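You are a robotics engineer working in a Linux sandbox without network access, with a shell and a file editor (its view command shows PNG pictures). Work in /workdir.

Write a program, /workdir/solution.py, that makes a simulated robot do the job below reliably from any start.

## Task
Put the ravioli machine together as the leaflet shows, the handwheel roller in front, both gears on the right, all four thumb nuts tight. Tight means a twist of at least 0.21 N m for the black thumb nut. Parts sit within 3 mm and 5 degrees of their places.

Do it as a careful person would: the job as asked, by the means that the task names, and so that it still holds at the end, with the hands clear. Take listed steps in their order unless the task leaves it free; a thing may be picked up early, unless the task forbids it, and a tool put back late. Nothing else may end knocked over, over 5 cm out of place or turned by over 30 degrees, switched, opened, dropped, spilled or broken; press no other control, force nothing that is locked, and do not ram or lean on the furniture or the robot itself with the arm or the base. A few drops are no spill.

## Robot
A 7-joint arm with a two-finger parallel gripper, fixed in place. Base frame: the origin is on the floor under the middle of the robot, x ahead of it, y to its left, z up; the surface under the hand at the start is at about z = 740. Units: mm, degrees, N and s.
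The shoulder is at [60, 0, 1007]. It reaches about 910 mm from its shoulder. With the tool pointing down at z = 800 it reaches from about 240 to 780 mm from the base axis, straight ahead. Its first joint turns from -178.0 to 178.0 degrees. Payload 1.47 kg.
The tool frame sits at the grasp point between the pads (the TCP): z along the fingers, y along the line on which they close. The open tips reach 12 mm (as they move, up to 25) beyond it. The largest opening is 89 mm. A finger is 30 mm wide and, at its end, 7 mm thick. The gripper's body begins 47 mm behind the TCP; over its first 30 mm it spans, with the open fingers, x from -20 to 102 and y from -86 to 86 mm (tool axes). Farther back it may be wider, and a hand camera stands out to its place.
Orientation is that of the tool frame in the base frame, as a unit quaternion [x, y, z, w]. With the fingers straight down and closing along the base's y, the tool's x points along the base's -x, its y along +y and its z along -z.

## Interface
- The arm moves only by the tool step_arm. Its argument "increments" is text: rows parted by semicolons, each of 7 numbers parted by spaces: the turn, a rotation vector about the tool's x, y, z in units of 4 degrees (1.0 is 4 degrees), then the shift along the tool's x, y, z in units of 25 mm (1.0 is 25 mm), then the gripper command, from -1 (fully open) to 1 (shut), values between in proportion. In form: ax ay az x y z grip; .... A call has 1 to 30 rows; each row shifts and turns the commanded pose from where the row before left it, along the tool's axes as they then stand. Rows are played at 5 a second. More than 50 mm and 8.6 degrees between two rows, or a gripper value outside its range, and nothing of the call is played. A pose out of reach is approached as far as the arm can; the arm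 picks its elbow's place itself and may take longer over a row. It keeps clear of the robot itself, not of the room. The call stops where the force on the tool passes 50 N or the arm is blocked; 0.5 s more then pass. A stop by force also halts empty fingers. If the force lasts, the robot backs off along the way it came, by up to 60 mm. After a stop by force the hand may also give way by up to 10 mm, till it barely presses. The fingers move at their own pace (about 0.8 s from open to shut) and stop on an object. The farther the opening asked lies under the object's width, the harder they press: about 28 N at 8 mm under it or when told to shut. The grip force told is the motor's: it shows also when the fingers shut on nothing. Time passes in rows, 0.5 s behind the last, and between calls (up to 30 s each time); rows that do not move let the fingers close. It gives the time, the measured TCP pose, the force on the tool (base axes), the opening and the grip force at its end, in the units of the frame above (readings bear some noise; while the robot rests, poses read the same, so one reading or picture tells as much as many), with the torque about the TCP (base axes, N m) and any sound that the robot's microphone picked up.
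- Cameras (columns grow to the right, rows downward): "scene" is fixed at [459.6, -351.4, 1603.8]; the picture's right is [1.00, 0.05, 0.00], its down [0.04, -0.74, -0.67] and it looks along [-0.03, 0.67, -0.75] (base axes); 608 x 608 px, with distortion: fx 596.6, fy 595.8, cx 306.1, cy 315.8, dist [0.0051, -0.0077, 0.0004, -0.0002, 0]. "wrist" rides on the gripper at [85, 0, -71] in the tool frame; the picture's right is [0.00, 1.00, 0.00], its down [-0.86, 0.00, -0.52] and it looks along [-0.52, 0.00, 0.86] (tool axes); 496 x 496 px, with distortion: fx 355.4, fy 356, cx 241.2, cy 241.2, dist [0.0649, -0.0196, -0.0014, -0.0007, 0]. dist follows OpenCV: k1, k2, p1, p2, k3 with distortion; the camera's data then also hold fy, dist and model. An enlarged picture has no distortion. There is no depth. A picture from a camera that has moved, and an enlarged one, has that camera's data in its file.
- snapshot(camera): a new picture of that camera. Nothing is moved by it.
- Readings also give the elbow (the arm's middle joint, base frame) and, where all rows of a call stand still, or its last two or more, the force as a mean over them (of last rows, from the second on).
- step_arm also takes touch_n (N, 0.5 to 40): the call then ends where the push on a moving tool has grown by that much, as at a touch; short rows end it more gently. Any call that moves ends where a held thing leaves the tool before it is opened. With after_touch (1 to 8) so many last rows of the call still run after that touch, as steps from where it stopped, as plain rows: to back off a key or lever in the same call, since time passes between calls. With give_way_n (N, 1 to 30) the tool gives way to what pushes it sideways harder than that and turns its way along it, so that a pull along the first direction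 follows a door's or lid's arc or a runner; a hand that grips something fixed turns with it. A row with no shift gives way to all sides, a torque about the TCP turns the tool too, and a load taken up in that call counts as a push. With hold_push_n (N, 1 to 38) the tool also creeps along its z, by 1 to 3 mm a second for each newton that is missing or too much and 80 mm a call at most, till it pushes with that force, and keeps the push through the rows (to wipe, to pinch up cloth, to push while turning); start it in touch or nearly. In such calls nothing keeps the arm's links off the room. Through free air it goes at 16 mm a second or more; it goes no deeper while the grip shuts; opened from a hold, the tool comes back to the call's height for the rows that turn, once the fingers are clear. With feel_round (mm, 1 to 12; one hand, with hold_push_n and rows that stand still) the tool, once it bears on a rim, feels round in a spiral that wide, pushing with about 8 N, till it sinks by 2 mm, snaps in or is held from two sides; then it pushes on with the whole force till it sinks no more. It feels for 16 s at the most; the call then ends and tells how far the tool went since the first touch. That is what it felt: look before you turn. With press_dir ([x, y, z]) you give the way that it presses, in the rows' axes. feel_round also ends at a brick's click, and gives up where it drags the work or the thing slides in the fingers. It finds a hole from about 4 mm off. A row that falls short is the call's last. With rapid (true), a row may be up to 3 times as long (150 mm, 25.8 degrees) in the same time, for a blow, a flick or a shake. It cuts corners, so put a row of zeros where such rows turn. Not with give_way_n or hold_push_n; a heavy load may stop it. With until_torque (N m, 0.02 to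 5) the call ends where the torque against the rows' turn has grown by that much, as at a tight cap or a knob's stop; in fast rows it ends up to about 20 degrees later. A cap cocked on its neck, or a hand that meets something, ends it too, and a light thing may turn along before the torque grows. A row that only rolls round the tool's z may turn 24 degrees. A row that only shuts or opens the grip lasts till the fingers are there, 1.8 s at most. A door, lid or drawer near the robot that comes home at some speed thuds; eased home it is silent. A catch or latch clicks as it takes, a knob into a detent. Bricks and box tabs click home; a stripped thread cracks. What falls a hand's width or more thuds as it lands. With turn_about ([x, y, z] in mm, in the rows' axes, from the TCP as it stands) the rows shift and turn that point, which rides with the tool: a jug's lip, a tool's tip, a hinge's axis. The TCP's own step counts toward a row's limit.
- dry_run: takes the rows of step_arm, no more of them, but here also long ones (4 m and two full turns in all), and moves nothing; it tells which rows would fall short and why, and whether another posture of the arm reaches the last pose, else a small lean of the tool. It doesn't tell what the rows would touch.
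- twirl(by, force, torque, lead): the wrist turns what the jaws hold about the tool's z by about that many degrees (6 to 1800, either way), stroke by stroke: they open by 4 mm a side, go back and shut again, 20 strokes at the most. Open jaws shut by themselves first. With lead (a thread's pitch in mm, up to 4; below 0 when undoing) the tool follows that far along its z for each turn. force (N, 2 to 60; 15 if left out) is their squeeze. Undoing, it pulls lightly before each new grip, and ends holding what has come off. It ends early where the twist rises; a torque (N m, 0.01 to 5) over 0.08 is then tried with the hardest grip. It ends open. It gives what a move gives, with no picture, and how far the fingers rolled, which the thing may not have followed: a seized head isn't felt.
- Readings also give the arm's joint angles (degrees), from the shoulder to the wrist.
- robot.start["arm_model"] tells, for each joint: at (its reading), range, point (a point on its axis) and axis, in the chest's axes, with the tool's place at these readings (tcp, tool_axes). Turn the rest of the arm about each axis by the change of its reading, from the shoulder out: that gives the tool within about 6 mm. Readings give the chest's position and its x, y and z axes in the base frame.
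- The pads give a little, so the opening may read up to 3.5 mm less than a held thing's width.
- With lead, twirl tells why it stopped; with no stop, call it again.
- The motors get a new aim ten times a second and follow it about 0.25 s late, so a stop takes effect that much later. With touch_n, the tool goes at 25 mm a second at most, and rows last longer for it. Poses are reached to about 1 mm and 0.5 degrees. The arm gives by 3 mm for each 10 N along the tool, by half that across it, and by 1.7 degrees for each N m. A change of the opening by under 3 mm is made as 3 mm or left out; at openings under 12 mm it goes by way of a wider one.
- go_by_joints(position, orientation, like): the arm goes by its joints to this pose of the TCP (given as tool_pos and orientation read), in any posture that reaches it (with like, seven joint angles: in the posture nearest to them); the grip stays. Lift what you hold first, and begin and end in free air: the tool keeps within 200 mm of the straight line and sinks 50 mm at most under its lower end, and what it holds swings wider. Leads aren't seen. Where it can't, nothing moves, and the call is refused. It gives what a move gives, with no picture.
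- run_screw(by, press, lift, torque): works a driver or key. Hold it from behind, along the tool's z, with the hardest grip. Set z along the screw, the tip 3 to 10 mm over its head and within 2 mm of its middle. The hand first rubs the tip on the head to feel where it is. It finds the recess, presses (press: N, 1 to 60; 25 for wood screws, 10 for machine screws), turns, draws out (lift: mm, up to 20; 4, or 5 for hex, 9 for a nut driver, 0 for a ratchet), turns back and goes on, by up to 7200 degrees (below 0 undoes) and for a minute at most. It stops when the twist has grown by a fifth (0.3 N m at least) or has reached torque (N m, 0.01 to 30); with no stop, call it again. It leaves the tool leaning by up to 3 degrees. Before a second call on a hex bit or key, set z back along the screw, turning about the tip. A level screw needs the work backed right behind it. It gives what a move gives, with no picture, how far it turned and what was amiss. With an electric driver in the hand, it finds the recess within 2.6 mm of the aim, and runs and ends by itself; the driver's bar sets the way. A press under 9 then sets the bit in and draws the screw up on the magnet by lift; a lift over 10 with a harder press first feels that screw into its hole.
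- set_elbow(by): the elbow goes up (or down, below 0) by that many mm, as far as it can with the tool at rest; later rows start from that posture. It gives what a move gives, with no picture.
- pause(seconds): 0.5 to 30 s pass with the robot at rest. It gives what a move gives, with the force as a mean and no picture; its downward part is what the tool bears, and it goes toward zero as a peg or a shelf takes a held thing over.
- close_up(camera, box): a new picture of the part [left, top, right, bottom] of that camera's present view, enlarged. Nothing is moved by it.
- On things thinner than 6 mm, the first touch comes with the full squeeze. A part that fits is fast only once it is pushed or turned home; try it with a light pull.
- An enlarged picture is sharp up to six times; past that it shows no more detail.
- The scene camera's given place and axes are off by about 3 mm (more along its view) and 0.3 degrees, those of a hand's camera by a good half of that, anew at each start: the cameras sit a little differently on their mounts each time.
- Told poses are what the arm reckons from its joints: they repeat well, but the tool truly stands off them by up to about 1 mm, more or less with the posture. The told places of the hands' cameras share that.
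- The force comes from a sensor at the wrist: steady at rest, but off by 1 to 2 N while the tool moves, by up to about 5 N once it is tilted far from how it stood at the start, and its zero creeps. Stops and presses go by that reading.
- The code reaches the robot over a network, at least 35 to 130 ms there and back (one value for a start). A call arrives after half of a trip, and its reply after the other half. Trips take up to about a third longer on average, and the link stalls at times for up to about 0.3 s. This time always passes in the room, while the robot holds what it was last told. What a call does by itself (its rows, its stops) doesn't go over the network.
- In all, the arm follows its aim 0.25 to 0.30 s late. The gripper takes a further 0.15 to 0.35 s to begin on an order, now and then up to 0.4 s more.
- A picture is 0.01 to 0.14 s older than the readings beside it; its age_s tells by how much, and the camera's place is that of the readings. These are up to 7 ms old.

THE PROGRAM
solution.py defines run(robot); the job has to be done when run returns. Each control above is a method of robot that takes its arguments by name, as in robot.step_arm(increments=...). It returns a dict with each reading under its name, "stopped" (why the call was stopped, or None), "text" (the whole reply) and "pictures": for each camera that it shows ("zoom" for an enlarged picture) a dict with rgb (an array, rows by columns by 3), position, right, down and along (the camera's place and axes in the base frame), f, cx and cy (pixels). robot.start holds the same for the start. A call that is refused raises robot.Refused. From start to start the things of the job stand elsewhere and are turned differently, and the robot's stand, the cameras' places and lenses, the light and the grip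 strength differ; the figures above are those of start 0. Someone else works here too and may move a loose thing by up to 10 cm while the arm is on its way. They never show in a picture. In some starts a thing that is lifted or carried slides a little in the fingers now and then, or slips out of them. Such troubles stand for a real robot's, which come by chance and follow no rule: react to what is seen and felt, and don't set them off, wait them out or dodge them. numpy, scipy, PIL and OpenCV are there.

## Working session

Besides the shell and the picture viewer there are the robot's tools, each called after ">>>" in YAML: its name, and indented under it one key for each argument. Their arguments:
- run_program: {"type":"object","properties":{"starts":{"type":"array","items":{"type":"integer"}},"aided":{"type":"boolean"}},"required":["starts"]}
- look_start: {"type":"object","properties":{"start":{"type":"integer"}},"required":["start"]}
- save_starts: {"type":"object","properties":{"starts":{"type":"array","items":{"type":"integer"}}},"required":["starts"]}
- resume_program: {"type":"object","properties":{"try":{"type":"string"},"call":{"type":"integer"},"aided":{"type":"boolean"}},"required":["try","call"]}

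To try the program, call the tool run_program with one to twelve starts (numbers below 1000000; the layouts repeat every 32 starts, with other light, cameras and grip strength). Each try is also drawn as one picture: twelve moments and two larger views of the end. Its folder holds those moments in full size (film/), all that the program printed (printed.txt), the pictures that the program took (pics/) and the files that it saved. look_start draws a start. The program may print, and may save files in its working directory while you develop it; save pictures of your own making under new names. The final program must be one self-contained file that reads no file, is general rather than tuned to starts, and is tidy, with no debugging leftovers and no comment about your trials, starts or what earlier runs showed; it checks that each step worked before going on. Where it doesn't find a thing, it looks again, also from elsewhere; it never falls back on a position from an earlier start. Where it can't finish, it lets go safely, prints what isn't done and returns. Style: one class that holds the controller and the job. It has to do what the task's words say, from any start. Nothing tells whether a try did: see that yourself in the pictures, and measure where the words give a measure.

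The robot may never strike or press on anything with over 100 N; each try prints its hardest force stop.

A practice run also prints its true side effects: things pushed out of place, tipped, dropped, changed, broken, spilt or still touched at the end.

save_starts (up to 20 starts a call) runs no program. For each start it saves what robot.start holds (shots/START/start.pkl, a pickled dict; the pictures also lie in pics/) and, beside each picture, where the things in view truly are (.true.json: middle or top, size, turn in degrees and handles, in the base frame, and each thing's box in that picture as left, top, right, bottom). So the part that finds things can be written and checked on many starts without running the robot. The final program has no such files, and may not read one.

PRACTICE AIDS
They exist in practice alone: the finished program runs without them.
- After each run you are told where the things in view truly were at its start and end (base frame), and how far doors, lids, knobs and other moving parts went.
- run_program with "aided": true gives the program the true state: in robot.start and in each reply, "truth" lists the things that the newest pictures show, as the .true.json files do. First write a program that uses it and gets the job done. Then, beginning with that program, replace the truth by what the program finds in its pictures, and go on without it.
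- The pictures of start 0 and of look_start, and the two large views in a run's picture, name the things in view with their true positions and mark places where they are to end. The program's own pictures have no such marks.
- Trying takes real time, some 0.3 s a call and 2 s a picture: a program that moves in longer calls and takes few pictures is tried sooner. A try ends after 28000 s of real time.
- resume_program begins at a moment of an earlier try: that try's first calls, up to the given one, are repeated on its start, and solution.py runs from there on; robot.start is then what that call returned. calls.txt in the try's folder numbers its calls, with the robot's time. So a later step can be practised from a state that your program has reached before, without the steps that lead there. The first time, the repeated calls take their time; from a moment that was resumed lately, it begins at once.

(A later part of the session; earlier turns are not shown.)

>>> run_program:
  starts: [162,176,177,178,179,180,181,183,184,185,186,187]

```text
start 162: the program ran to its end; ended at 1943 s after 528 calls; force stops 0; side effects: none; picture: runs/052_start162/film.png
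truly, at the start (base frame, mm): white lower bearing middle [146.0, 460.0, 751.0], turned -90.0 degrees; blue upper bearing middle [189.0, 774.0, 751.0], turned -9.0 degrees; white lower bearing middle [236.0, 586.0, 751.0], turned -163.0 degrees; blue upper bearing middle [247.0, 488.0, 751.0], turned -19.0 degrees; white lower bearing middle [347.0, 488.0, 751.0], turned 145.0 degrees; blue upper bearing middle [395.0, 453.0, 751.0], turned -136.0 degrees; white lower bearing middle [560.0, 531.0, 751.0], turned 80.0 degrees; blue upper bearing middle [144.0, 596.0, 751.0], turned -85.0 degrees; handwheel roller middle [366.0, 600.0, 776.0], turned -35.0 degrees; plain roller middle [424.0, 657.0, 776.0], turned -35.0 degrees; catch pan middle [694.0, 23.0, 750.0], turned 171.0 degrees; yellow finger guard middle [731.0, 183.0, 771.0], turned -60.0 degrees; clamp bar middle [518.0, 239.0, 754.0], turned -129.0 degrees; yellow finger guard middle [765.0, 203.0, 771.0], turned -60.0 degrees; clamp bar middle [568.0, 128.0, 754.0], turned -46.0 degrees; filling hopper middle [880.0, 287.0, 772.0], turned 60.0 degrees
truly, at the end (base frame, mm): white lower bearing middle [609.0, 347.0, 827.0], turned -45.0 degrees; blue upper bearing middle [452.0, 430.0, 849.0], turned -45.0 degrees; white lower bearing middle [452.0, 430.0, 827.0], turned 135.0 degrees; blue upper bearing middle [489.0, 468.0, 849.0], turned -45.0 degrees; white lower bearing middle [489.0, 468.0, 827.0], turned 135.0 degrees; blue upper bearing middle [609.0, 347.0, 849.0], turned -44.0 degrees; white lower bearing middle [572.0, 310.0, 827.0], turned -45.0 degrees; blue upper bearing middle [572.0, 310.0, 849.0], turned -45.0 degrees; handwheel roller middle [506.0, 376.0, 838.0], turned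 -45.0 degrees; plain roller middle [554.0, 403.0, 838.0], turned -45.0 degrees; catch pan middle [530.0, 391.0, 758.0], turned 135.0 degrees; yellow finger guard middle [573.0, 431.0, 833.0], turned -45.0 degrees; clamp bar middle [590.0, 329.0, 874.0], turned 135.0 degrees; yellow finger guard middle [488.0, 347.0, 833.0], turned 135.0 degrees; clamp bar middle [471.0, 450.0, 874.0], turned -45.0 degrees; filling hopper middle [530.0, 390.0, 904.0], turned 135.0 degrees
Setback: the fingers missed the blue bearing.
Setback: the blue bearing slipped out of the fingers.
Setback: the blue bearing slipped out of the fingers.
The machine is put together.

start 176: the program ran to its end; ended at 1655 s after 447 calls; force stops 0; side effects: none; picture: runs/052_start176/film.png
truly, at the start (base frame, mm): white lower bearing middle [11.0, 691.0, 751.0], turned 109.0 degrees; blue upper bearing middle [439.0, 702.0, 751.0], turned -100.0 degrees; white lower bearing middle [234.0, 452.0, 751.0], turned 65.0 degrees; blue upper bearing middle [158.0, 317.0, 751.0], turned 62.0 degrees; white lower bearing middle [139.0, 450.0, 751.0], turned 30.0 degrees; blue upper bearing middle [12.0, 496.0, 751.0], turned -167.0 degrees; white lower bearing middle [461.0, 502.0, 751.0], turned -84.0 degrees; blue upper bearing middle [183.0, 397.0, 751.0], turned 169.0 degrees; handwheel roller middle [211.0, 581.0, 776.0], turned -48.0 degrees; plain roller middle [280.0, 623.0, 776.0], turned -48.0 degrees; catch pan middle [629.0, -44.0, 750.0], turned -121.0 degrees; yellow finger guard middle [632.0, 121.0, 771.0], turned -46.0 degrees; clamp bar middle [548.0, 256.0, 754.0], turned -59.0 degrees; yellow finger guard middle [661.0, 148.0, 771.0], turned -46.0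 degrees; clamp bar middle [479.0, 83.0, 754.0], turned -23.0 degrees; filling hopper middle [797.0, 175.0, 772.0], turned -71.0 degrees
truly, at the end (base frame, mm): white lower bearing middle [466.0, 275.0, 827.0], turned 135.0 degrees; blue upper bearing middle [466.0, 275.0, 849.0], turned -44.0 degrees; white lower bearing middle [503.0, 312.0, 827.0], turned -45.0 degrees; blue upper bearing middle [503.0, 312.0, 849.0], turned -45.0 degrees; white lower bearing middle [383.0, 432.0, 827.0], turned -45.0 degrees; blue upper bearing middle [383.0, 432.0, 849.0], turned 135.0 degrees; white lower bearing middle [346.0, 394.0, 827.0], turned -45.0 degrees; blue upper bearing middle [345.0, 395.0, 849.0], turned 135.0 degrees; handwheel roller middle [401.0, 340.0, 838.0], turned -45.0 degrees; plain roller middle [448.0, 367.0, 838.0], turned -45.0 degrees; catch pan middle [424.0, 355.0, 758.0], turned -45.0 degrees; yellow finger guard middle [467.0, 396.0, 833.0], turned -45.0 degrees; clamp bar middle [484.0, 293.0, 874.0], turned -45.0 degrees; yellow finger guard middle [382.0, 311.0, 833.0], turned -45.0 degrees; clamp bar middle [364.0, 414.0, 874.0], turned -45.0 degrees; filling hopper middle [424.0, 354.0, 904.0], turned -45.0 degrees
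Setback: the fingers missed the white bearing.
The machine is put together.

start 177: the program ran to its end; ended at 1758 s after 451 calls; force stops 0; side effects: none; picture: runs/052_start177/film.png
truly, at the start (base frame, mm): white lower bearing middle [152.0, 480.0, 751.0], turned 29.0 degrees; blue upper bearing middle [166.0, 783.0, 751.0], turned -172.0 degrees; white lower bearing middle [247.0, 545.0, 751.0], turned 128.0 degrees; blue upper bearing middle [389.0, 772.0, 751.0], turned 113.0 degrees; white lower bearing middle [-4.0, 712.0, 751.0], turned -120.0 degrees; blue upper bearing middle [459.0, 630.0, 751.0], turned 32.0 degrees; white lower bearing middle [50.0, 544.0, 751.0], turned -61.0 degrees; blue upper bearing middle [199.0, 584.0, 751.0], turned -64.0 degrees; handwheel roller middle [259.0, 653.0, 776.0], turned -42.0 degrees; plain roller middle [324.0, 702.0, 776.0], turned -42.0 degrees; catch pan middle [696.0, 68.0, 750.0], turned 136.0 degrees; yellow finger guard middle [678.0, 247.0, 771.0], turned -48.0 degrees; clamp bar middle [479.0, 219.0, 754.0], turned -36.0 degrees; yellow finger guard middle [708.0, 274.0, 771.0], turned -48.0 degrees; clamp bar middle [563.0, 137.0, 754.0], turned -46.0 degrees; filling hopper middle [788.0, 405.0, 772.0], turned -141.0 degrees
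truly, at the end (base frame, mm): white lower bearing middle [381.0, 501.0, 827.0], turned -45.0 degrees; blue upper bearing middle [381.0, 501.0, 849.0], turned 135.0 degrees; white lower bearing middle [418.0, 538.0, 827.0], turned 135.0 degrees; blue upper bearing middle [539.0, 418.0, 849.0], turned 135.0 degrees; white lower bearing middle [501.0, 381.0, 827.0], turned -45.0 degrees; blue upper bearing middle [501.0, 381.0, 849.0], turned -45.0 degrees; white lower bearing middle [539.0, 419.0, 827.0], turned -45.0 degrees; blue upper bearing middle [418.0, 539.0, 849.0], turned -44.0 degrees; handwheel roller middle [436.0, 446.0, 838.0], turned -45.0 degrees; plain roller middle [484.0, 473.0, 838.0], turned -45.0 degrees; catch pan middle [459.0, 462.0, 758.0], turned 135.0 degrees; yellow finger guard middle [501.0, 503.0, 833.0], turned 135.0 degrees; clamp bar middle [399.0, 519.0, 874.0], turned -45.0 degrees; yellow finger guard middle [417.0, 417.0, 833.0], turned -45.0 degrees; clamp bar middle [519.0, 399.0, 874.0], turned -46.0 degrees; filling hopper middle [460.0, 459.0, 904.0], turned -45.0 degrees
The machine is put together.

start 178: the program ran to its end; ended at 1554 s after 395 calls; force stops 0; side effects: none; picture: runs/052_start178/film.png
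truly, at the start (base frame, mm): white lower bearing middle [127.0, 607.0, 751.0], turned 132.0 degrees; blue upper bearing middle [130.0, 407.0, 751.0], turned 137.0 degrees; white lower bearing middle [-26.0, 727.0, 751.0], turned 15.0 degrees; blue upper bearing middle [299.0, 337.0, 751.0], turned -32.0 degrees; white lower bearing middle [143.0, 537.0, 751.0], turned -93.0 degrees; blue upper bearing middle [271.0, 471.0, 751.0], turned -138.0 degrees; white lower bearing middle [120.0, 468.0, 751.0], turned -67.0 degrees; blue upper bearing middle [358.0, 597.0, 751.0], turned -20.0 degrees; handwheel roller middle [181.0, 662.0, 776.0], turned -37.0 degrees; plain roller middle [241.0, 717.0, 776.0], turned -37.0 degrees; catch pan middle [638.0, 28.0, 750.0], turned 100.0 degrees; yellow finger guard middle [646.0, 248.0, 771.0], turned -54.0 degrees; clamp bar middle [502.0, 272.0, 754.0], turned -58.0 degrees; yellow finger guard middle [678.0, 272.0, 771.0], turned -54.0 degrees; clamp bar middle [535.0, 156.0, 754.0], turned -26.0 degrees; filling hopper middle [828.0, 297.0, 772.0], turned 95.0 degrees
truly, at the end (base frame, mm): white lower bearing middle [383.0, 503.0, 827.0], turned 135.0 degrees; blue upper bearing middle [345.0, 465.0, 849.0], turned 135.0 degrees; white lower bearing middle [466.0, 345.0, 827.0], turned -45.0 degrees; blue upper bearing middle [465.0, 346.0, 849.0], turned -45.0 degrees; white lower bearing middle [503.0, 383.0, 827.0], turned -46.0 degrees; blue upper bearing middle [503.0, 383.0, 849.0], turned 135.0 degrees; white lower bearing middle [345.0, 466.0, 827.0], turned -45.0 degrees; blue upper bearing middle [383.0, 503.0, 849.0], turned -45.0 degrees; handwheel roller middle [400.0, 411.0, 838.0], turned -45.0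 degrees; plain roller middle [448.0, 438.0, 838.0], turned -45.0 degrees; catch pan middle [424.0, 426.0, 758.0], turned -45.0 degrees; yellow finger guard middle [466.0, 467.0, 833.0], turned 135.0 degrees; clamp bar middle [485.0, 365.0, 874.0], turned -45.0 degrees; yellow finger guard middle [382.0, 381.0, 833.0], turned 135.0 degrees; clamp bar middle [364.0, 485.0, 874.0], turned -45.0 degrees; filling hopper middle [424.0, 424.0, 904.0], turned 135.0 degrees
The machine is put together.

start 179: the program ran to its end; ended at 1650 s after 415 calls; force stops 0; side effects: none; picture: runs/052_start179/film.png
truly, at the start (base frame, mm): white lower bearing middle [378.0, 523.0, 751.0], turned -146.0 degrees; blue upper bearing middle [102.0, 654.0, 751.0], turned -152.0 degrees; white lower bearing middle [225.0, 453.0, 751.0], turned -165.0 degrees; blue upper bearing middle [551.0, 551.0, 751.0], turned 66.0 degrees; white lower bearing middle [269.0, 530.0, 751.0], turned -158.0 degrees; blue upper bearing middle [363.0, 290.0, 751.0], turned 80.0 degrees; white lower bearing middle [166.0, 607.0, 751.0], turned -158.0 degrees; blue upper bearing middle [188.0, 538.0, 751.0], turned 132.0 degrees; handwheel roller middle [294.0, 691.0, 776.0], turned -34.0 degrees; plain roller middle [351.0, 749.0, 776.0], turned -34.0 degrees; catch pan middle [632.0, 67.0, 750.0], turned -63.0 degrees; yellow finger guard middle [713.0, 189.0, 771.0], turned -45.0 degrees; clamp bar middle [500.0, 203.0, 754.0], turned -56.0 degrees; yellow finger guard middle [741.0, 218.0, 771.0], turned -45.0 degrees; clamp bar middle [555.0, 179.0, 754.0], turned -44.0 degrees; filling hopper middle [806.0, 285.0, 772.0], turned 143.0 degrees
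truly, at the end (base frame, mm): white lower bearing middle [536.0, 345.0, 827.0], turned 135.0 degrees; blue upper bearing middle [454.0, 503.0, 849.0], turned 135.0 degrees; white lower bearing middle [416.0, 465.0, 827.0], turned 135.0 degrees; blue upper bearing middle [536.0, 345.0, 849.0], turned -45.0 degrees; white lower bearing middle [574.0, 383.0, 827.0], turned 135.0 degrees; blue upper bearing middle [574.0, 383.0, 849.0], turned 135.0 degrees; white lower bearing middle [454.0, 503.0, 827.0], turned 135.0 degrees; blue upper bearing middle [416.0, 465.0, 849.0], turned 135.0 degrees; handwheel roller middle [472.0, 410.0, 838.0], turned -45.0 degrees; plain roller middle [519.0, 438.0, 838.0], turned -45.0 degrees; catch pan middle [495.0, 426.0, 758.0], turned -45.0 degrees; yellow finger guard middle [537.0, 467.0, 833.0], turned 135.0 degrees; clamp bar middle [435.0, 484.0, 874.0], turned -45.0 degrees; yellow finger guard middle [452.0, 383.0, 833.0], turned 135.0 degrees; clamp bar middle [555.0, 364.0, 874.0], turned -45.0 degrees; filling hopper middle [496.0, 425.0, 904.0], turned 135.0 degrees
Setback: the fingers missed the pan.
The machine is put together.

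start 180: the program ran to its end; ended at 1672 s after 430 calls; force stops 0; side effects: none; picture: runs/052_start180/film.png
truly, at the start (base frame, mm): white lower bearing middle [193.0, 481.0, 751.0], turned 37.0 degrees; blue upper bearing middle [-5.0, 609.0, 751.0], turned -130.0 degrees; white lower bearing middle [-10.0, 513.0, 751.0], turned -43.0 degrees; blue upper bearing middle [190.0, 380.0, 751.0], turned -51.0 degrees; white lower bearing middle [87.0, 551.0, 751.0], turned -96.0 degrees; blue upper bearing middle [9.0, 688.0, 751.0], turned 106.0 degrees; white lower bearing middle [371.0, 551.0, 751.0], turned -164.0 degrees; blue upper bearing middle [275.0, 339.0, 751.0], turned -131.0 degrees; handwheel roller middle [175.0, 610.0, 776.0], turned -45.0 degrees; plain roller middle [242.0, 656.0, 776.0], turned -45.0 degrees; catch pan middle [561.0, 31.0, 750.0], turned -179.0 degrees; yellow finger guard middle [591.0, 203.0, 771.0], turned -47.0 degrees; clamp bar middle [461.0, 245.0, 754.0], turned -38.0 degrees; yellow finger guard middle [620.0, 230.0, 771.0], turned -47.0 degrees; clamp bar middle [450.0, 124.0, 754.0], turned -50.0 degrees; filling hopper middle [703.0, 272.0, 772.0], turned -25.0 degrees
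truly, at the end (base frame, mm): white lower bearing middle [310.0, 431.0, 827.0], turned -45.0 degrees; blue upper bearing middle [347.0, 468.0, 849.0], turned 135.0 degrees; white lower bearing middle [347.0, 468.0, 827.0], turned -45.0 degrees; blue upper bearing middle [468.0, 347.0, 849.0], turned 135.0 degrees; white lower bearing middle [468.0, 348.0, 827.0], turned 135.0 degrees; blue upper bearing middle [310.0, 431.0, 849.0], turned 135.0 degrees; white lower bearing middle [430.0, 311.0, 827.0], turned 135.0 degrees; blue upper bearing middle [430.0, 310.0, 849.0], turned -44.0 degrees; handwheel roller middle [364.0, 376.0, 838.0], turned -45.0 degrees; plain roller middle [412.0, 403.0, 838.0], turned -45.0 degrees; catch pan middle [389.0, 391.0, 758.0], turned -45.0 degrees; yellow finger guard middle [432.0, 431.0, 833.0], turned 135.0 degrees; clamp bar middle [449.0, 329.0, 874.0], turned -45.0 degrees; yellow finger guard middle [347.0, 346.0, 833.0], turned 135.0 degrees; clamp bar middle [329.0, 450.0, 874.0], turned -45.0 degrees; filling hopper middle [389.0, 388.0, 904.0], turned 135.0 degrees
Setback: the fingers missed the bar.
The machine is put together.

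start 181: the program ran to its end; ended at 1820 s after 462 calls; force stops 0; side effects: none; picture: runs/052_start181/film.png
truly, at the start (base frame, mm): white lower bearing middle [288.0, 533.0, 751.0], turned 31.0 degrees; blue upper bearing middle [244.0, 602.0, 751.0], turned -118.0 degrees; white lower bearing middle [174.0, 640.0, 751.0], turned -19.0 degrees; blue upper bearing middle [242.0, 499.0, 751.0], turned -108.0 degrees; white lower bearing middle [304.0, 450.0, 751.0], turned -9.0 degrees; blue upper bearing middle [386.0, 366.0, 751.0], turned 95.0 degrees; white lower bearing middle [168.0, 541.0, 751.0], turned 122.0 degrees; blue upper bearing middle [153.0, 770.0, 751.0], turned 123.0 degrees; handwheel roller middle [350.0, 617.0, 776.0], turned -40.0 degrees; plain roller middle [412.0, 669.0, 776.0], turned -40.0 degrees; catch pan middle [782.0, 18.0, 750.0], turned -108.0 degrees; yellow finger guard middle [665.0, 273.0, 771.0], turned -39.0 degrees; clamp bar middle [483.0, 286.0, 754.0], turned 53.0 degrees; yellow finger guard middle [691.0, 304.0, 771.0], turned -39.0 degrees; clamp bar middle [608.0, 114.0, 754.0], turned 123.0 degrees; filling hopper middle [687.0, 402.0, 772.0], turned 136.0 degrees
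truly, at the end (base frame, mm): white lower bearing middle [574.0, 383.0, 827.0], turned -45.0 degrees; blue upper bearing middle [454.0, 503.0, 849.0], turned 135.0 degrees; white lower bearing middle [454.0, 503.0, 827.0], turned -45.0 degrees; blue upper bearing middle [416.0, 466.0, 849.0], turned -45.0 degrees; white lower bearing middle [537.0, 345.0, 827.0], turned -45.0 degrees; blue upper bearing middle [574.0, 383.0, 849.0], turned 135.0 degrees; white lower bearing middle [416.0, 466.0, 827.0], turned 135.0 degrees; blue upper bearing middle [536.0, 345.0, 849.0], turned 136.0 degrees; handwheel roller middle [470.0, 411.0, 838.0], turned -45.0 degrees; plain roller middle [520.0, 437.0, 838.0], turned -45.0 degrees; catch pan middle [494.0, 426.0, 758.0], turned -45.0 degrees; yellow finger guard middle [537.0, 467.0, 833.0], turned -45.0 degrees; clamp bar middle [555.0, 364.0, 874.0], turned -45.0 degrees; yellow finger guard middle [452.0, 383.0, 833.0], turned -45.0 degrees; clamp bar middle [435.0, 485.0, 874.0], turned 135.0 degrees; filling hopper middle [495.0, 425.0, 904.0], turned 135.0 degrees
Setback: the fingers missed the white bearing.
Setback: the white bearing slipped out of the fingers.
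The machine is put together.

start 183: the program ran to its end; ended at 1768 s after 486 calls; force stops 0; side effects: none; picture: runs/052_start183/film.png
truly, at the start (base frame, mm): white lower bearing middle [181.0, 484.0, 751.0], turned 28.0 degrees; blue upper bearing middle [114.0, 555.0, 751.0], turned 15.0 degrees; white lower bearing middle [412.0, 598.0, 751.0], turned 133.0 degrees; blue upper bearing middle [246.0, 559.0, 751.0], turned -114.0 degrees; white lower bearing middle [320.0, 526.0, 751.0], turned -3.0 degrees; blue upper bearing middle [397.0, 749.0, 751.0], turned -136.0 degrees; white lower bearing middle [28.0, 707.0, 751.0], turned -22.0 degrees; blue upper bearing middle [431.0, 312.0, 751.0], turned -44.0 degrees; handwheel roller middle [246.0, 680.0, 776.0], turned -45.0 degrees; plain roller middle [313.0, 727.0, 776.0], turned -45.0 degrees; catch pan middle [810.0, 102.0, 750.0], turned -64.0 degrees; yellow finger guard middle [620.0, 271.0, 771.0], turned -46.0 degrees; clamp bar middle [361.0, 241.0, 754.0], turned 42.0 degrees; yellow finger guard middle [649.0, 299.0, 771.0], turned -46.0 degrees; clamp bar middle [552.0, 194.0, 754.0], turned 170.0 degrees; filling hopper middle [626.0, 456.0, 772.0], turned -64.0 degrees
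truly, at the end (base frame, mm): white lower bearing middle [418.0, 539.0, 827.0], turned -45.0 degrees; blue upper bearing middle [418.0, 539.0, 849.0], turned -45.0 degrees; white lower bearing middle [501.0, 381.0, 827.0], turned -45.0 degrees; blue upper bearing middle [381.0, 501.0, 849.0], turned 135.0 degrees; white lower bearing middle [381.0, 501.0, 827.0], turned -45.0 degrees; blue upper bearing middle [501.0, 381.0, 849.0], turned 135.0 degrees; white lower bearing middle [539.0, 418.0, 827.0], turned -45.0 degrees; blue upper bearing middle [538.0, 419.0, 849.0], turned -45.0 degrees; handwheel roller middle [435.0, 446.0, 838.0], turned -45.0 degrees; plain roller middle [483.0, 474.0, 838.0], turned -45.0 degrees; catch pan middle [459.0, 462.0, 758.0], turned -45.0 degrees; yellow finger guard middle [501.0, 503.0, 833.0], turned 135.0 degrees; clamp bar middle [519.0, 400.0, 874.0], turned 135.0 degrees; yellow finger guard middle [417.0, 417.0, 833.0], turned 135.0 degrees; clamp bar middle [399.0, 520.0, 874.0], turned 135.0 degrees; filling hopper middle [460.0, 459.0, 904.0], turned -45.0 degrees
Setback: there is no free way for the hand.
Setback: there is no free way for the hand.
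Setback: the blue bearing does not sit right.
Setback: the fingers cannot get at the blue bearing.
The machine is put together.

start 184: the program ran to its end; ended at 1545 s after 383 calls; force stops 0; side effects: none; picture: runs/052_start184/film.png
truly, at the start (base frame, mm): white lower bearing middle [97.0, 626.0, 751.0], turned -48.0 degrees; blue upper bearing middle [142.0, 534.0, 751.0], turned 148.0 degrees; white lower bearing middle [88.0, 483.0, 751.0], turned -52.0 degrees; blue upper bearing middle [357.0, 319.0, 751.0], turned 134.0 degrees; white lower bearing middle [395.0, 495.0, 751.0], turned 88.0 degrees; blue upper bearing middle [330.0, 250.0, 751.0], turned -58.0 degrees; white lower bearing middle [197.0, 424.0, 751.0], turned 13.0 degrees; blue upper bearing middle [186.0, 495.0, 751.0], turned 46.0 degrees; handwheel roller middle [274.0, 608.0, 776.0], turned -35.0 degrees; plain roller middle [332.0, 665.0, 776.0], turned -35.0 degrees; catch pan middle [633.0, 24.0, 750.0], turned 50.0 degrees; yellow finger guard middle [666.0, 166.0, 771.0], turned -44.0 degrees; clamp bar middle [533.0, 116.0, 754.0], turned 119.0 degrees; yellow finger guard middle [694.0, 194.0, 771.0], turned -44.0 degrees; clamp bar middle [830.0, 225.0, 754.0], turned 107.0 degrees; filling hopper middle [672.0, 368.0, 772.0], turned -70.0 degrees
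truly, at the end (base frame, mm): white lower bearing middle [416.0, 395.0, 827.0], turned -45.0 degrees; blue upper bearing middle [454.0, 433.0, 849.0], turned 135.0 degrees; white lower bearing middle [573.0, 312.0, 827.0], turned -45.0 degrees; blue upper bearing middle [537.0, 275.0, 849.0], turned 135.0 degrees; white lower bearing middle [536.0, 275.0, 827.0], turned -45.0 degrees; blue upper bearing middle [416.0, 395.0, 849.0], turned -45.0 degrees; white lower bearing middle [454.0, 432.0, 827.0], turned -45.0 degrees; blue upper bearing middle [573.0, 313.0, 849.0], turned -45.0 degrees; handwheel roller middle [470.0, 341.0, 838.0], turned -45.0 degrees; plain roller middle [519.0, 367.0, 838.0], turned -45.0 degrees; catch pan middle [495.0, 356.0, 758.0], turned -45.0 degrees; yellow finger guard middle [537.0, 397.0, 833.0], turned -45.0 degrees; clamp bar middle [435.0, 413.0, 874.0], turned 135.0 degrees; yellow finger guard middle [452.0, 312.0, 833.0], turned -45.0 degrees; clamp bar middle [555.0, 294.0, 874.0], turned 135.0 degrees; filling hopper middle [495.0, 354.0, 904.0], turned -44.0 degrees
The machine is put together.

start 185: the program ran to its end; ended at 1546 s after 389 calls; force stops 0; side effects: none; picture: runs/052_start185/film.png
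truly, at the start (base frame, mm): white lower bearing middle [521.0, 413.0, 751.0], turned 41.0 degrees; blue upper bearing middle [474.0, 342.0, 751.0], turned 32.0 degrees; white lower bearing middle [429.0, 279.0, 751.0], turned 93.0 degrees; blue upper bearing middle [724.0, 243.0, 751.0], turned -66.0 degrees; white lower bearing middle [368.0, 395.0, 751.0], turned 41.0 degrees; blue upper bearing middle [420.0, 203.0, 751.0], turned -108.0 degrees; white lower bearing middle [408.0, 129.0, 751.0], turned 172.0 degrees; blue upper bearing middle [364.0, 326.0, 751.0], turned -48.0 degrees; handwheel roller middle [563.0, 219.0, 776.0], turned -89.0 degrees; plain roller middle [643.0, 206.0, 776.0], turned -89.0 degrees; catch pan middle [415.0, -454.0, 750.0], turned -136.0 degrees; yellow finger guard middle [545.0, -350.0, 771.0], turned -90.0 degrees; clamp bar middle [400.0, -264.0, 754.0], turned 138.0 degrees; yellow finger guard middle [585.0, -350.0, 771.0], turned -90.0 degrees; clamp bar middle [606.0, -219.0, 754.0], turned -96.0 degrees; filling hopper middle [657.0, -393.0, 772.0], turned -99.0 degrees
truly, at the end (base frame, mm): white lower bearing middle [576.0, -135.0, 827.0], turned -90.0 degrees; blue upper bearing middle [576.0, -135.0, 849.0], turned -89.0 degrees; white lower bearing middle [576.0, 34.0, 827.0], turned 90.0 degrees; blue upper bearing middle [523.0, -135.0, 849.0], turned -89.0 degrees; white lower bearing middle [523.0, 35.0, 827.0], turned -90.0 degrees; blue upper bearing middle [523.0, 35.0, 849.0], turned -90.0 degrees; white lower bearing middle [523.0, -135.0, 827.0], turned 90.0 degrees; blue upper bearing middle [576.0, 35.0, 849.0], turned -90.0 degrees; handwheel roller middle [523.0, -42.0, 838.0], turned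 -90.0 degrees; plain roller middle [576.0, -57.0, 838.0], turned -90.0 degrees; catch pan middle [550.0, -49.0, 758.0], turned -90.0 degrees; yellow finger guard middle [610.0, -51.0, 833.0], turned -90.0 degrees; clamp bar middle [550.0, -135.0, 874.0], turned 90.0 degrees; yellow finger guard middle [490.0, -50.0, 833.0], turned -90.0 degrees; clamp bar middle [551.0, 35.0, 874.0], turned -90.0 degrees; filling hopper middle [550.0, -50.0, 904.0], turned -90.0 degrees
Setback: the guard slipped out of the fingers.
The machine is put together.

start 186: the program ran to its end; ended at 1599 s after 399 calls; force stops 0; side effects: none; picture: runs/052_start186/film.png
truly, at the start (base frame, mm): white lower bearing middle [189.0, 278.0, 751.0], turned 19.0 degrees; blue upper bearing middle [98.0, 472.0, 751.0], turned 88.0 degrees; white lower bearing middle [184.0, 492.0, 751.0], turned 175.0 degrees; blue upper bearing middle [152.0, 363.0, 751.0], turned -72.0 degrees; white lower bearing middle [334.0, 253.0, 751.0], turned 45.0 degrees; blue upper bearing middle [42.0, 443.0, 751.0], turned -2.0 degrees; white lower bearing middle [6.0, 566.0, 751.0], turned 162.0 degrees; blue upper bearing middle [611.0, 365.0, 751.0], turned 116.0 degrees; handwheel roller middle [254.0, 550.0, 776.0], turned -50.0 degrees; plain roller middle [325.0, 590.0, 776.0], turned -50.0 degrees; catch pan middle [648.0, -60.0, 750.0], turned -36.0 degrees; yellow finger guard middle [641.0, 112.0, 771.0], turned -40.0 degrees; clamp bar middle [475.0, 87.0, 754.0], turned 145.0 degrees; yellow finger guard middle [667.0, 142.0, 771.0], turned -40.0 degrees; clamp bar middle [549.0, 21.0, 754.0], turned -44.0 degrees; filling hopper middle [825.0, 147.0, 772.0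], turned 156.0 degrees
truly, at the end (base frame, mm): white lower bearing middle [501.0, 240.0, 827.0], turned -45.0 degrees; blue upper bearing middle [501.0, 239.0, 849.0], turned 134.0 degrees; white lower bearing middle [418.0, 397.0, 827.0], turned 135.0 degrees; blue upper bearing middle [538.0, 277.0, 849.0], turned -45.0 degrees; white lower bearing middle [539.0, 277.0, 827.0], turned 135.0 degrees; blue upper bearing middle [419.0, 397.0, 849.0], turned -45.0 degrees; white lower bearing middle [381.0, 360.0, 827.0], turned 135.0 degrees; blue upper bearing middle [381.0, 359.0, 849.0], turned 135.0 degrees; handwheel roller middle [436.0, 305.0, 838.0], turned -45.0 degrees; plain roller middle [483.0, 332.0, 838.0], turned -45.0 degrees; catch pan middle [459.0, 320.0, 758.0], turned -45.0 degrees; yellow finger guard middle [503.0, 360.0, 833.0], turned -45.0 degrees; clamp bar middle [520.0, 259.0, 874.0], turned 135.0 degrees; yellow finger guard middle [418.0, 275.0, 833.0], turned -45.0 degrees; clamp bar middle [399.0, 378.0, 874.0], turned -44.0 degrees; filling hopper middle [460.0, 318.0, 904.0], turned 135.0 degrees
The machine is put together.

start 187: the program ran to its end; ended at 1761 s after 469 calls; force stops 0; side effects: none; picture: runs/052_start187/film.png
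truly, at the start (base frame, mm): white lower bearing middle [149.0, 487.0, 751.0], turned 103.0 degrees; blue upper bearing middle [232.0, 368.0, 751.0], turned -28.0 degrees; white lower bearing middle [274.0, 414.0, 751.0], turned 118.0 degrees; blue upper bearing middle [174.0, 436.0, 751.0], turned 125.0 degrees; white lower bearing middle [390.0, 383.0, 751.0], turned 172.0 degrees; blue upper bearing middle [534.0, 485.0, 751.0], turned 94.0 degrees; white lower bearing middle [346.0, 242.0, 751.0], turned -130.0 degrees; blue upper bearing middle [235.0, 487.0, 751.0], turned 89.0 degrees; handwheel roller middle [339.0, 542.0, 776.0], turned -45.0 degrees; plain roller middle [406.0, 588.0, 776.0], turned -45.0 degrees; catch pan middle [707.0, -58.0, 750.0], turned -52.0 degrees; yellow finger guard middle [728.0, 109.0, 771.0], turned -30.0 degrees; clamp bar middle [485.0, 66.0, 754.0], turned 39.0 degrees; yellow finger guard middle [747.0, 144.0, 771.0], turned -30.0 degrees; clamp bar middle [609.0, 117.0, 754.0], turned 43.0 degrees; filling hopper middle [780.0, 245.0, 772.0], turned -29.0 degrees
truly, at the end (base frame, mm): white lower bearing middle [451.0, 360.0, 827.0], turned 135.0 degrees; blue upper bearing middle [489.0, 397.0, 849.0], turned -45.0 degrees; white lower bearing middle [489.0, 397.0, 827.0], turned 135.0 degrees; blue upper bearing middle [451.0, 360.0, 849.0], turned 135.0 degrees; white lower bearing middle [609.0, 277.0, 827.0], turned 135.0 degrees; blue upper bearing middle [571.0, 239.0, 849.0], turned 134.0 degrees; white lower bearing middle [572.0, 239.0, 827.0], turned 135.0 degrees; blue upper bearing middle [610.0, 277.0, 849.0], turned 135.0 degrees; handwheel roller middle [506.0, 305.0, 838.0], turned -45.0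 degrees; plain roller middle [555.0, 331.0, 838.0], turned -45.0 degrees; catch pan middle [530.0, 320.0, 758.0], turned -45.0 degrees; yellow finger guard middle [573.0, 360.0, 833.0], turned -45.0 degrees; clamp bar middle [591.0, 258.0, 874.0], turned 135.0 degrees; yellow finger guard middle [488.0, 275.0, 833.0], turned -45.0 degrees; clamp bar middle [470.0, 378.0, 874.0], turned 135.0 degrees; filling hopper middle [531.0, 319.0, 904.0], turned -45.0 degrees
Setback: the fingers missed the white bearing.
Setback: the nut slipped out of the fingers.
The machine is put together.
```

```bash
cd /workdir; cmp solution.py my/versions/v4.py && cmp solution.py runs/052_start187/solution.py && echo "solution.py = tested file"; python - <<'E'
import glob,cv2,numpy as np
ims=[]
for d in sorted(glob.glob('/workdir/runs/05[02]_start*')):
    p=sorted(glob.glob(d+'/pics/*wrist.png'))[-1]
    im=cv2.resize(cv2.imread(p),(320,320),interpolation=cv2.INTER_AREA)
    cv2.putText(im,d[-3:],(4,20),0,0.7,(0,255,255),2); ims.append(im)
print(len(ims))
cv2.imwrite('/workdir/my/ends.png',np.vstack([np.hstack(ims[i:i+6]) for i in range(0,24,6)]))
E
```

```text
solution.py = tested file
24
```

View /workdir/my/ends.png

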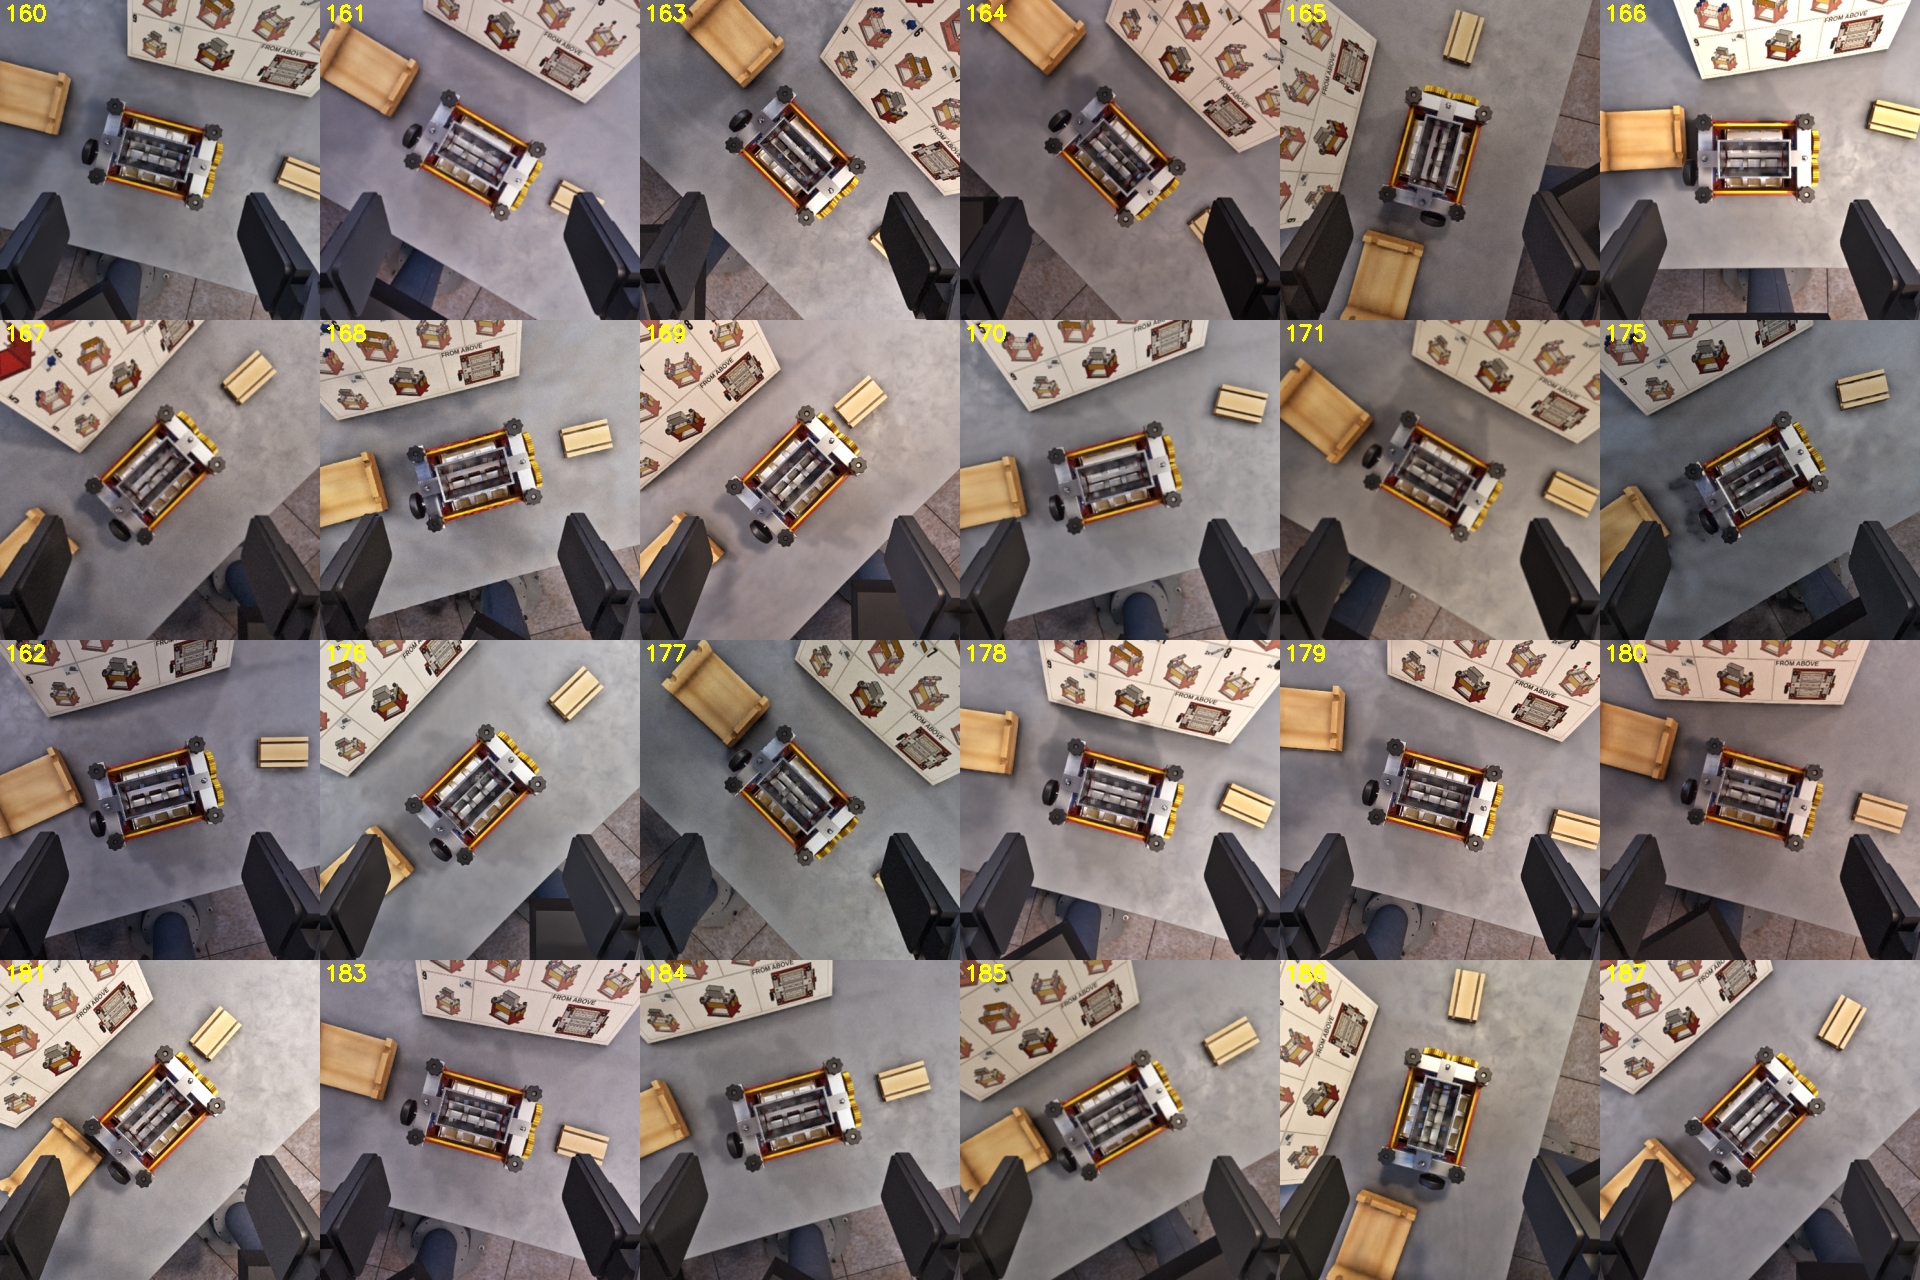

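```bash
cd /workdir; cmp solution.py runs/052_start187/solution.py && echo same; cat runs/05[02]_start*/printed.txt | sed -E 's/the (white bearing|blue bearing|pan|nut|guard|bar) slipped/X slipped/; s/missed the .*/missed X/' | sort | uniq -c; echo "tries with slips: $(grep -l slipped runs/05[02]_start*/printed.txt | wc -l)"
```

```text
same
     10 Setback: X slipped out of the fingers.
      1 Setback: the blue bearing does not sit right.
      1 Setback: the fingers cannot get at the blue bearing.
     10 Setback: the fingers missed X
      1 Setback: the nut is not tight yet.
      2 Setback: there is no free way for the hand.
     24 The machine is put together.
tries with slips: 8
```

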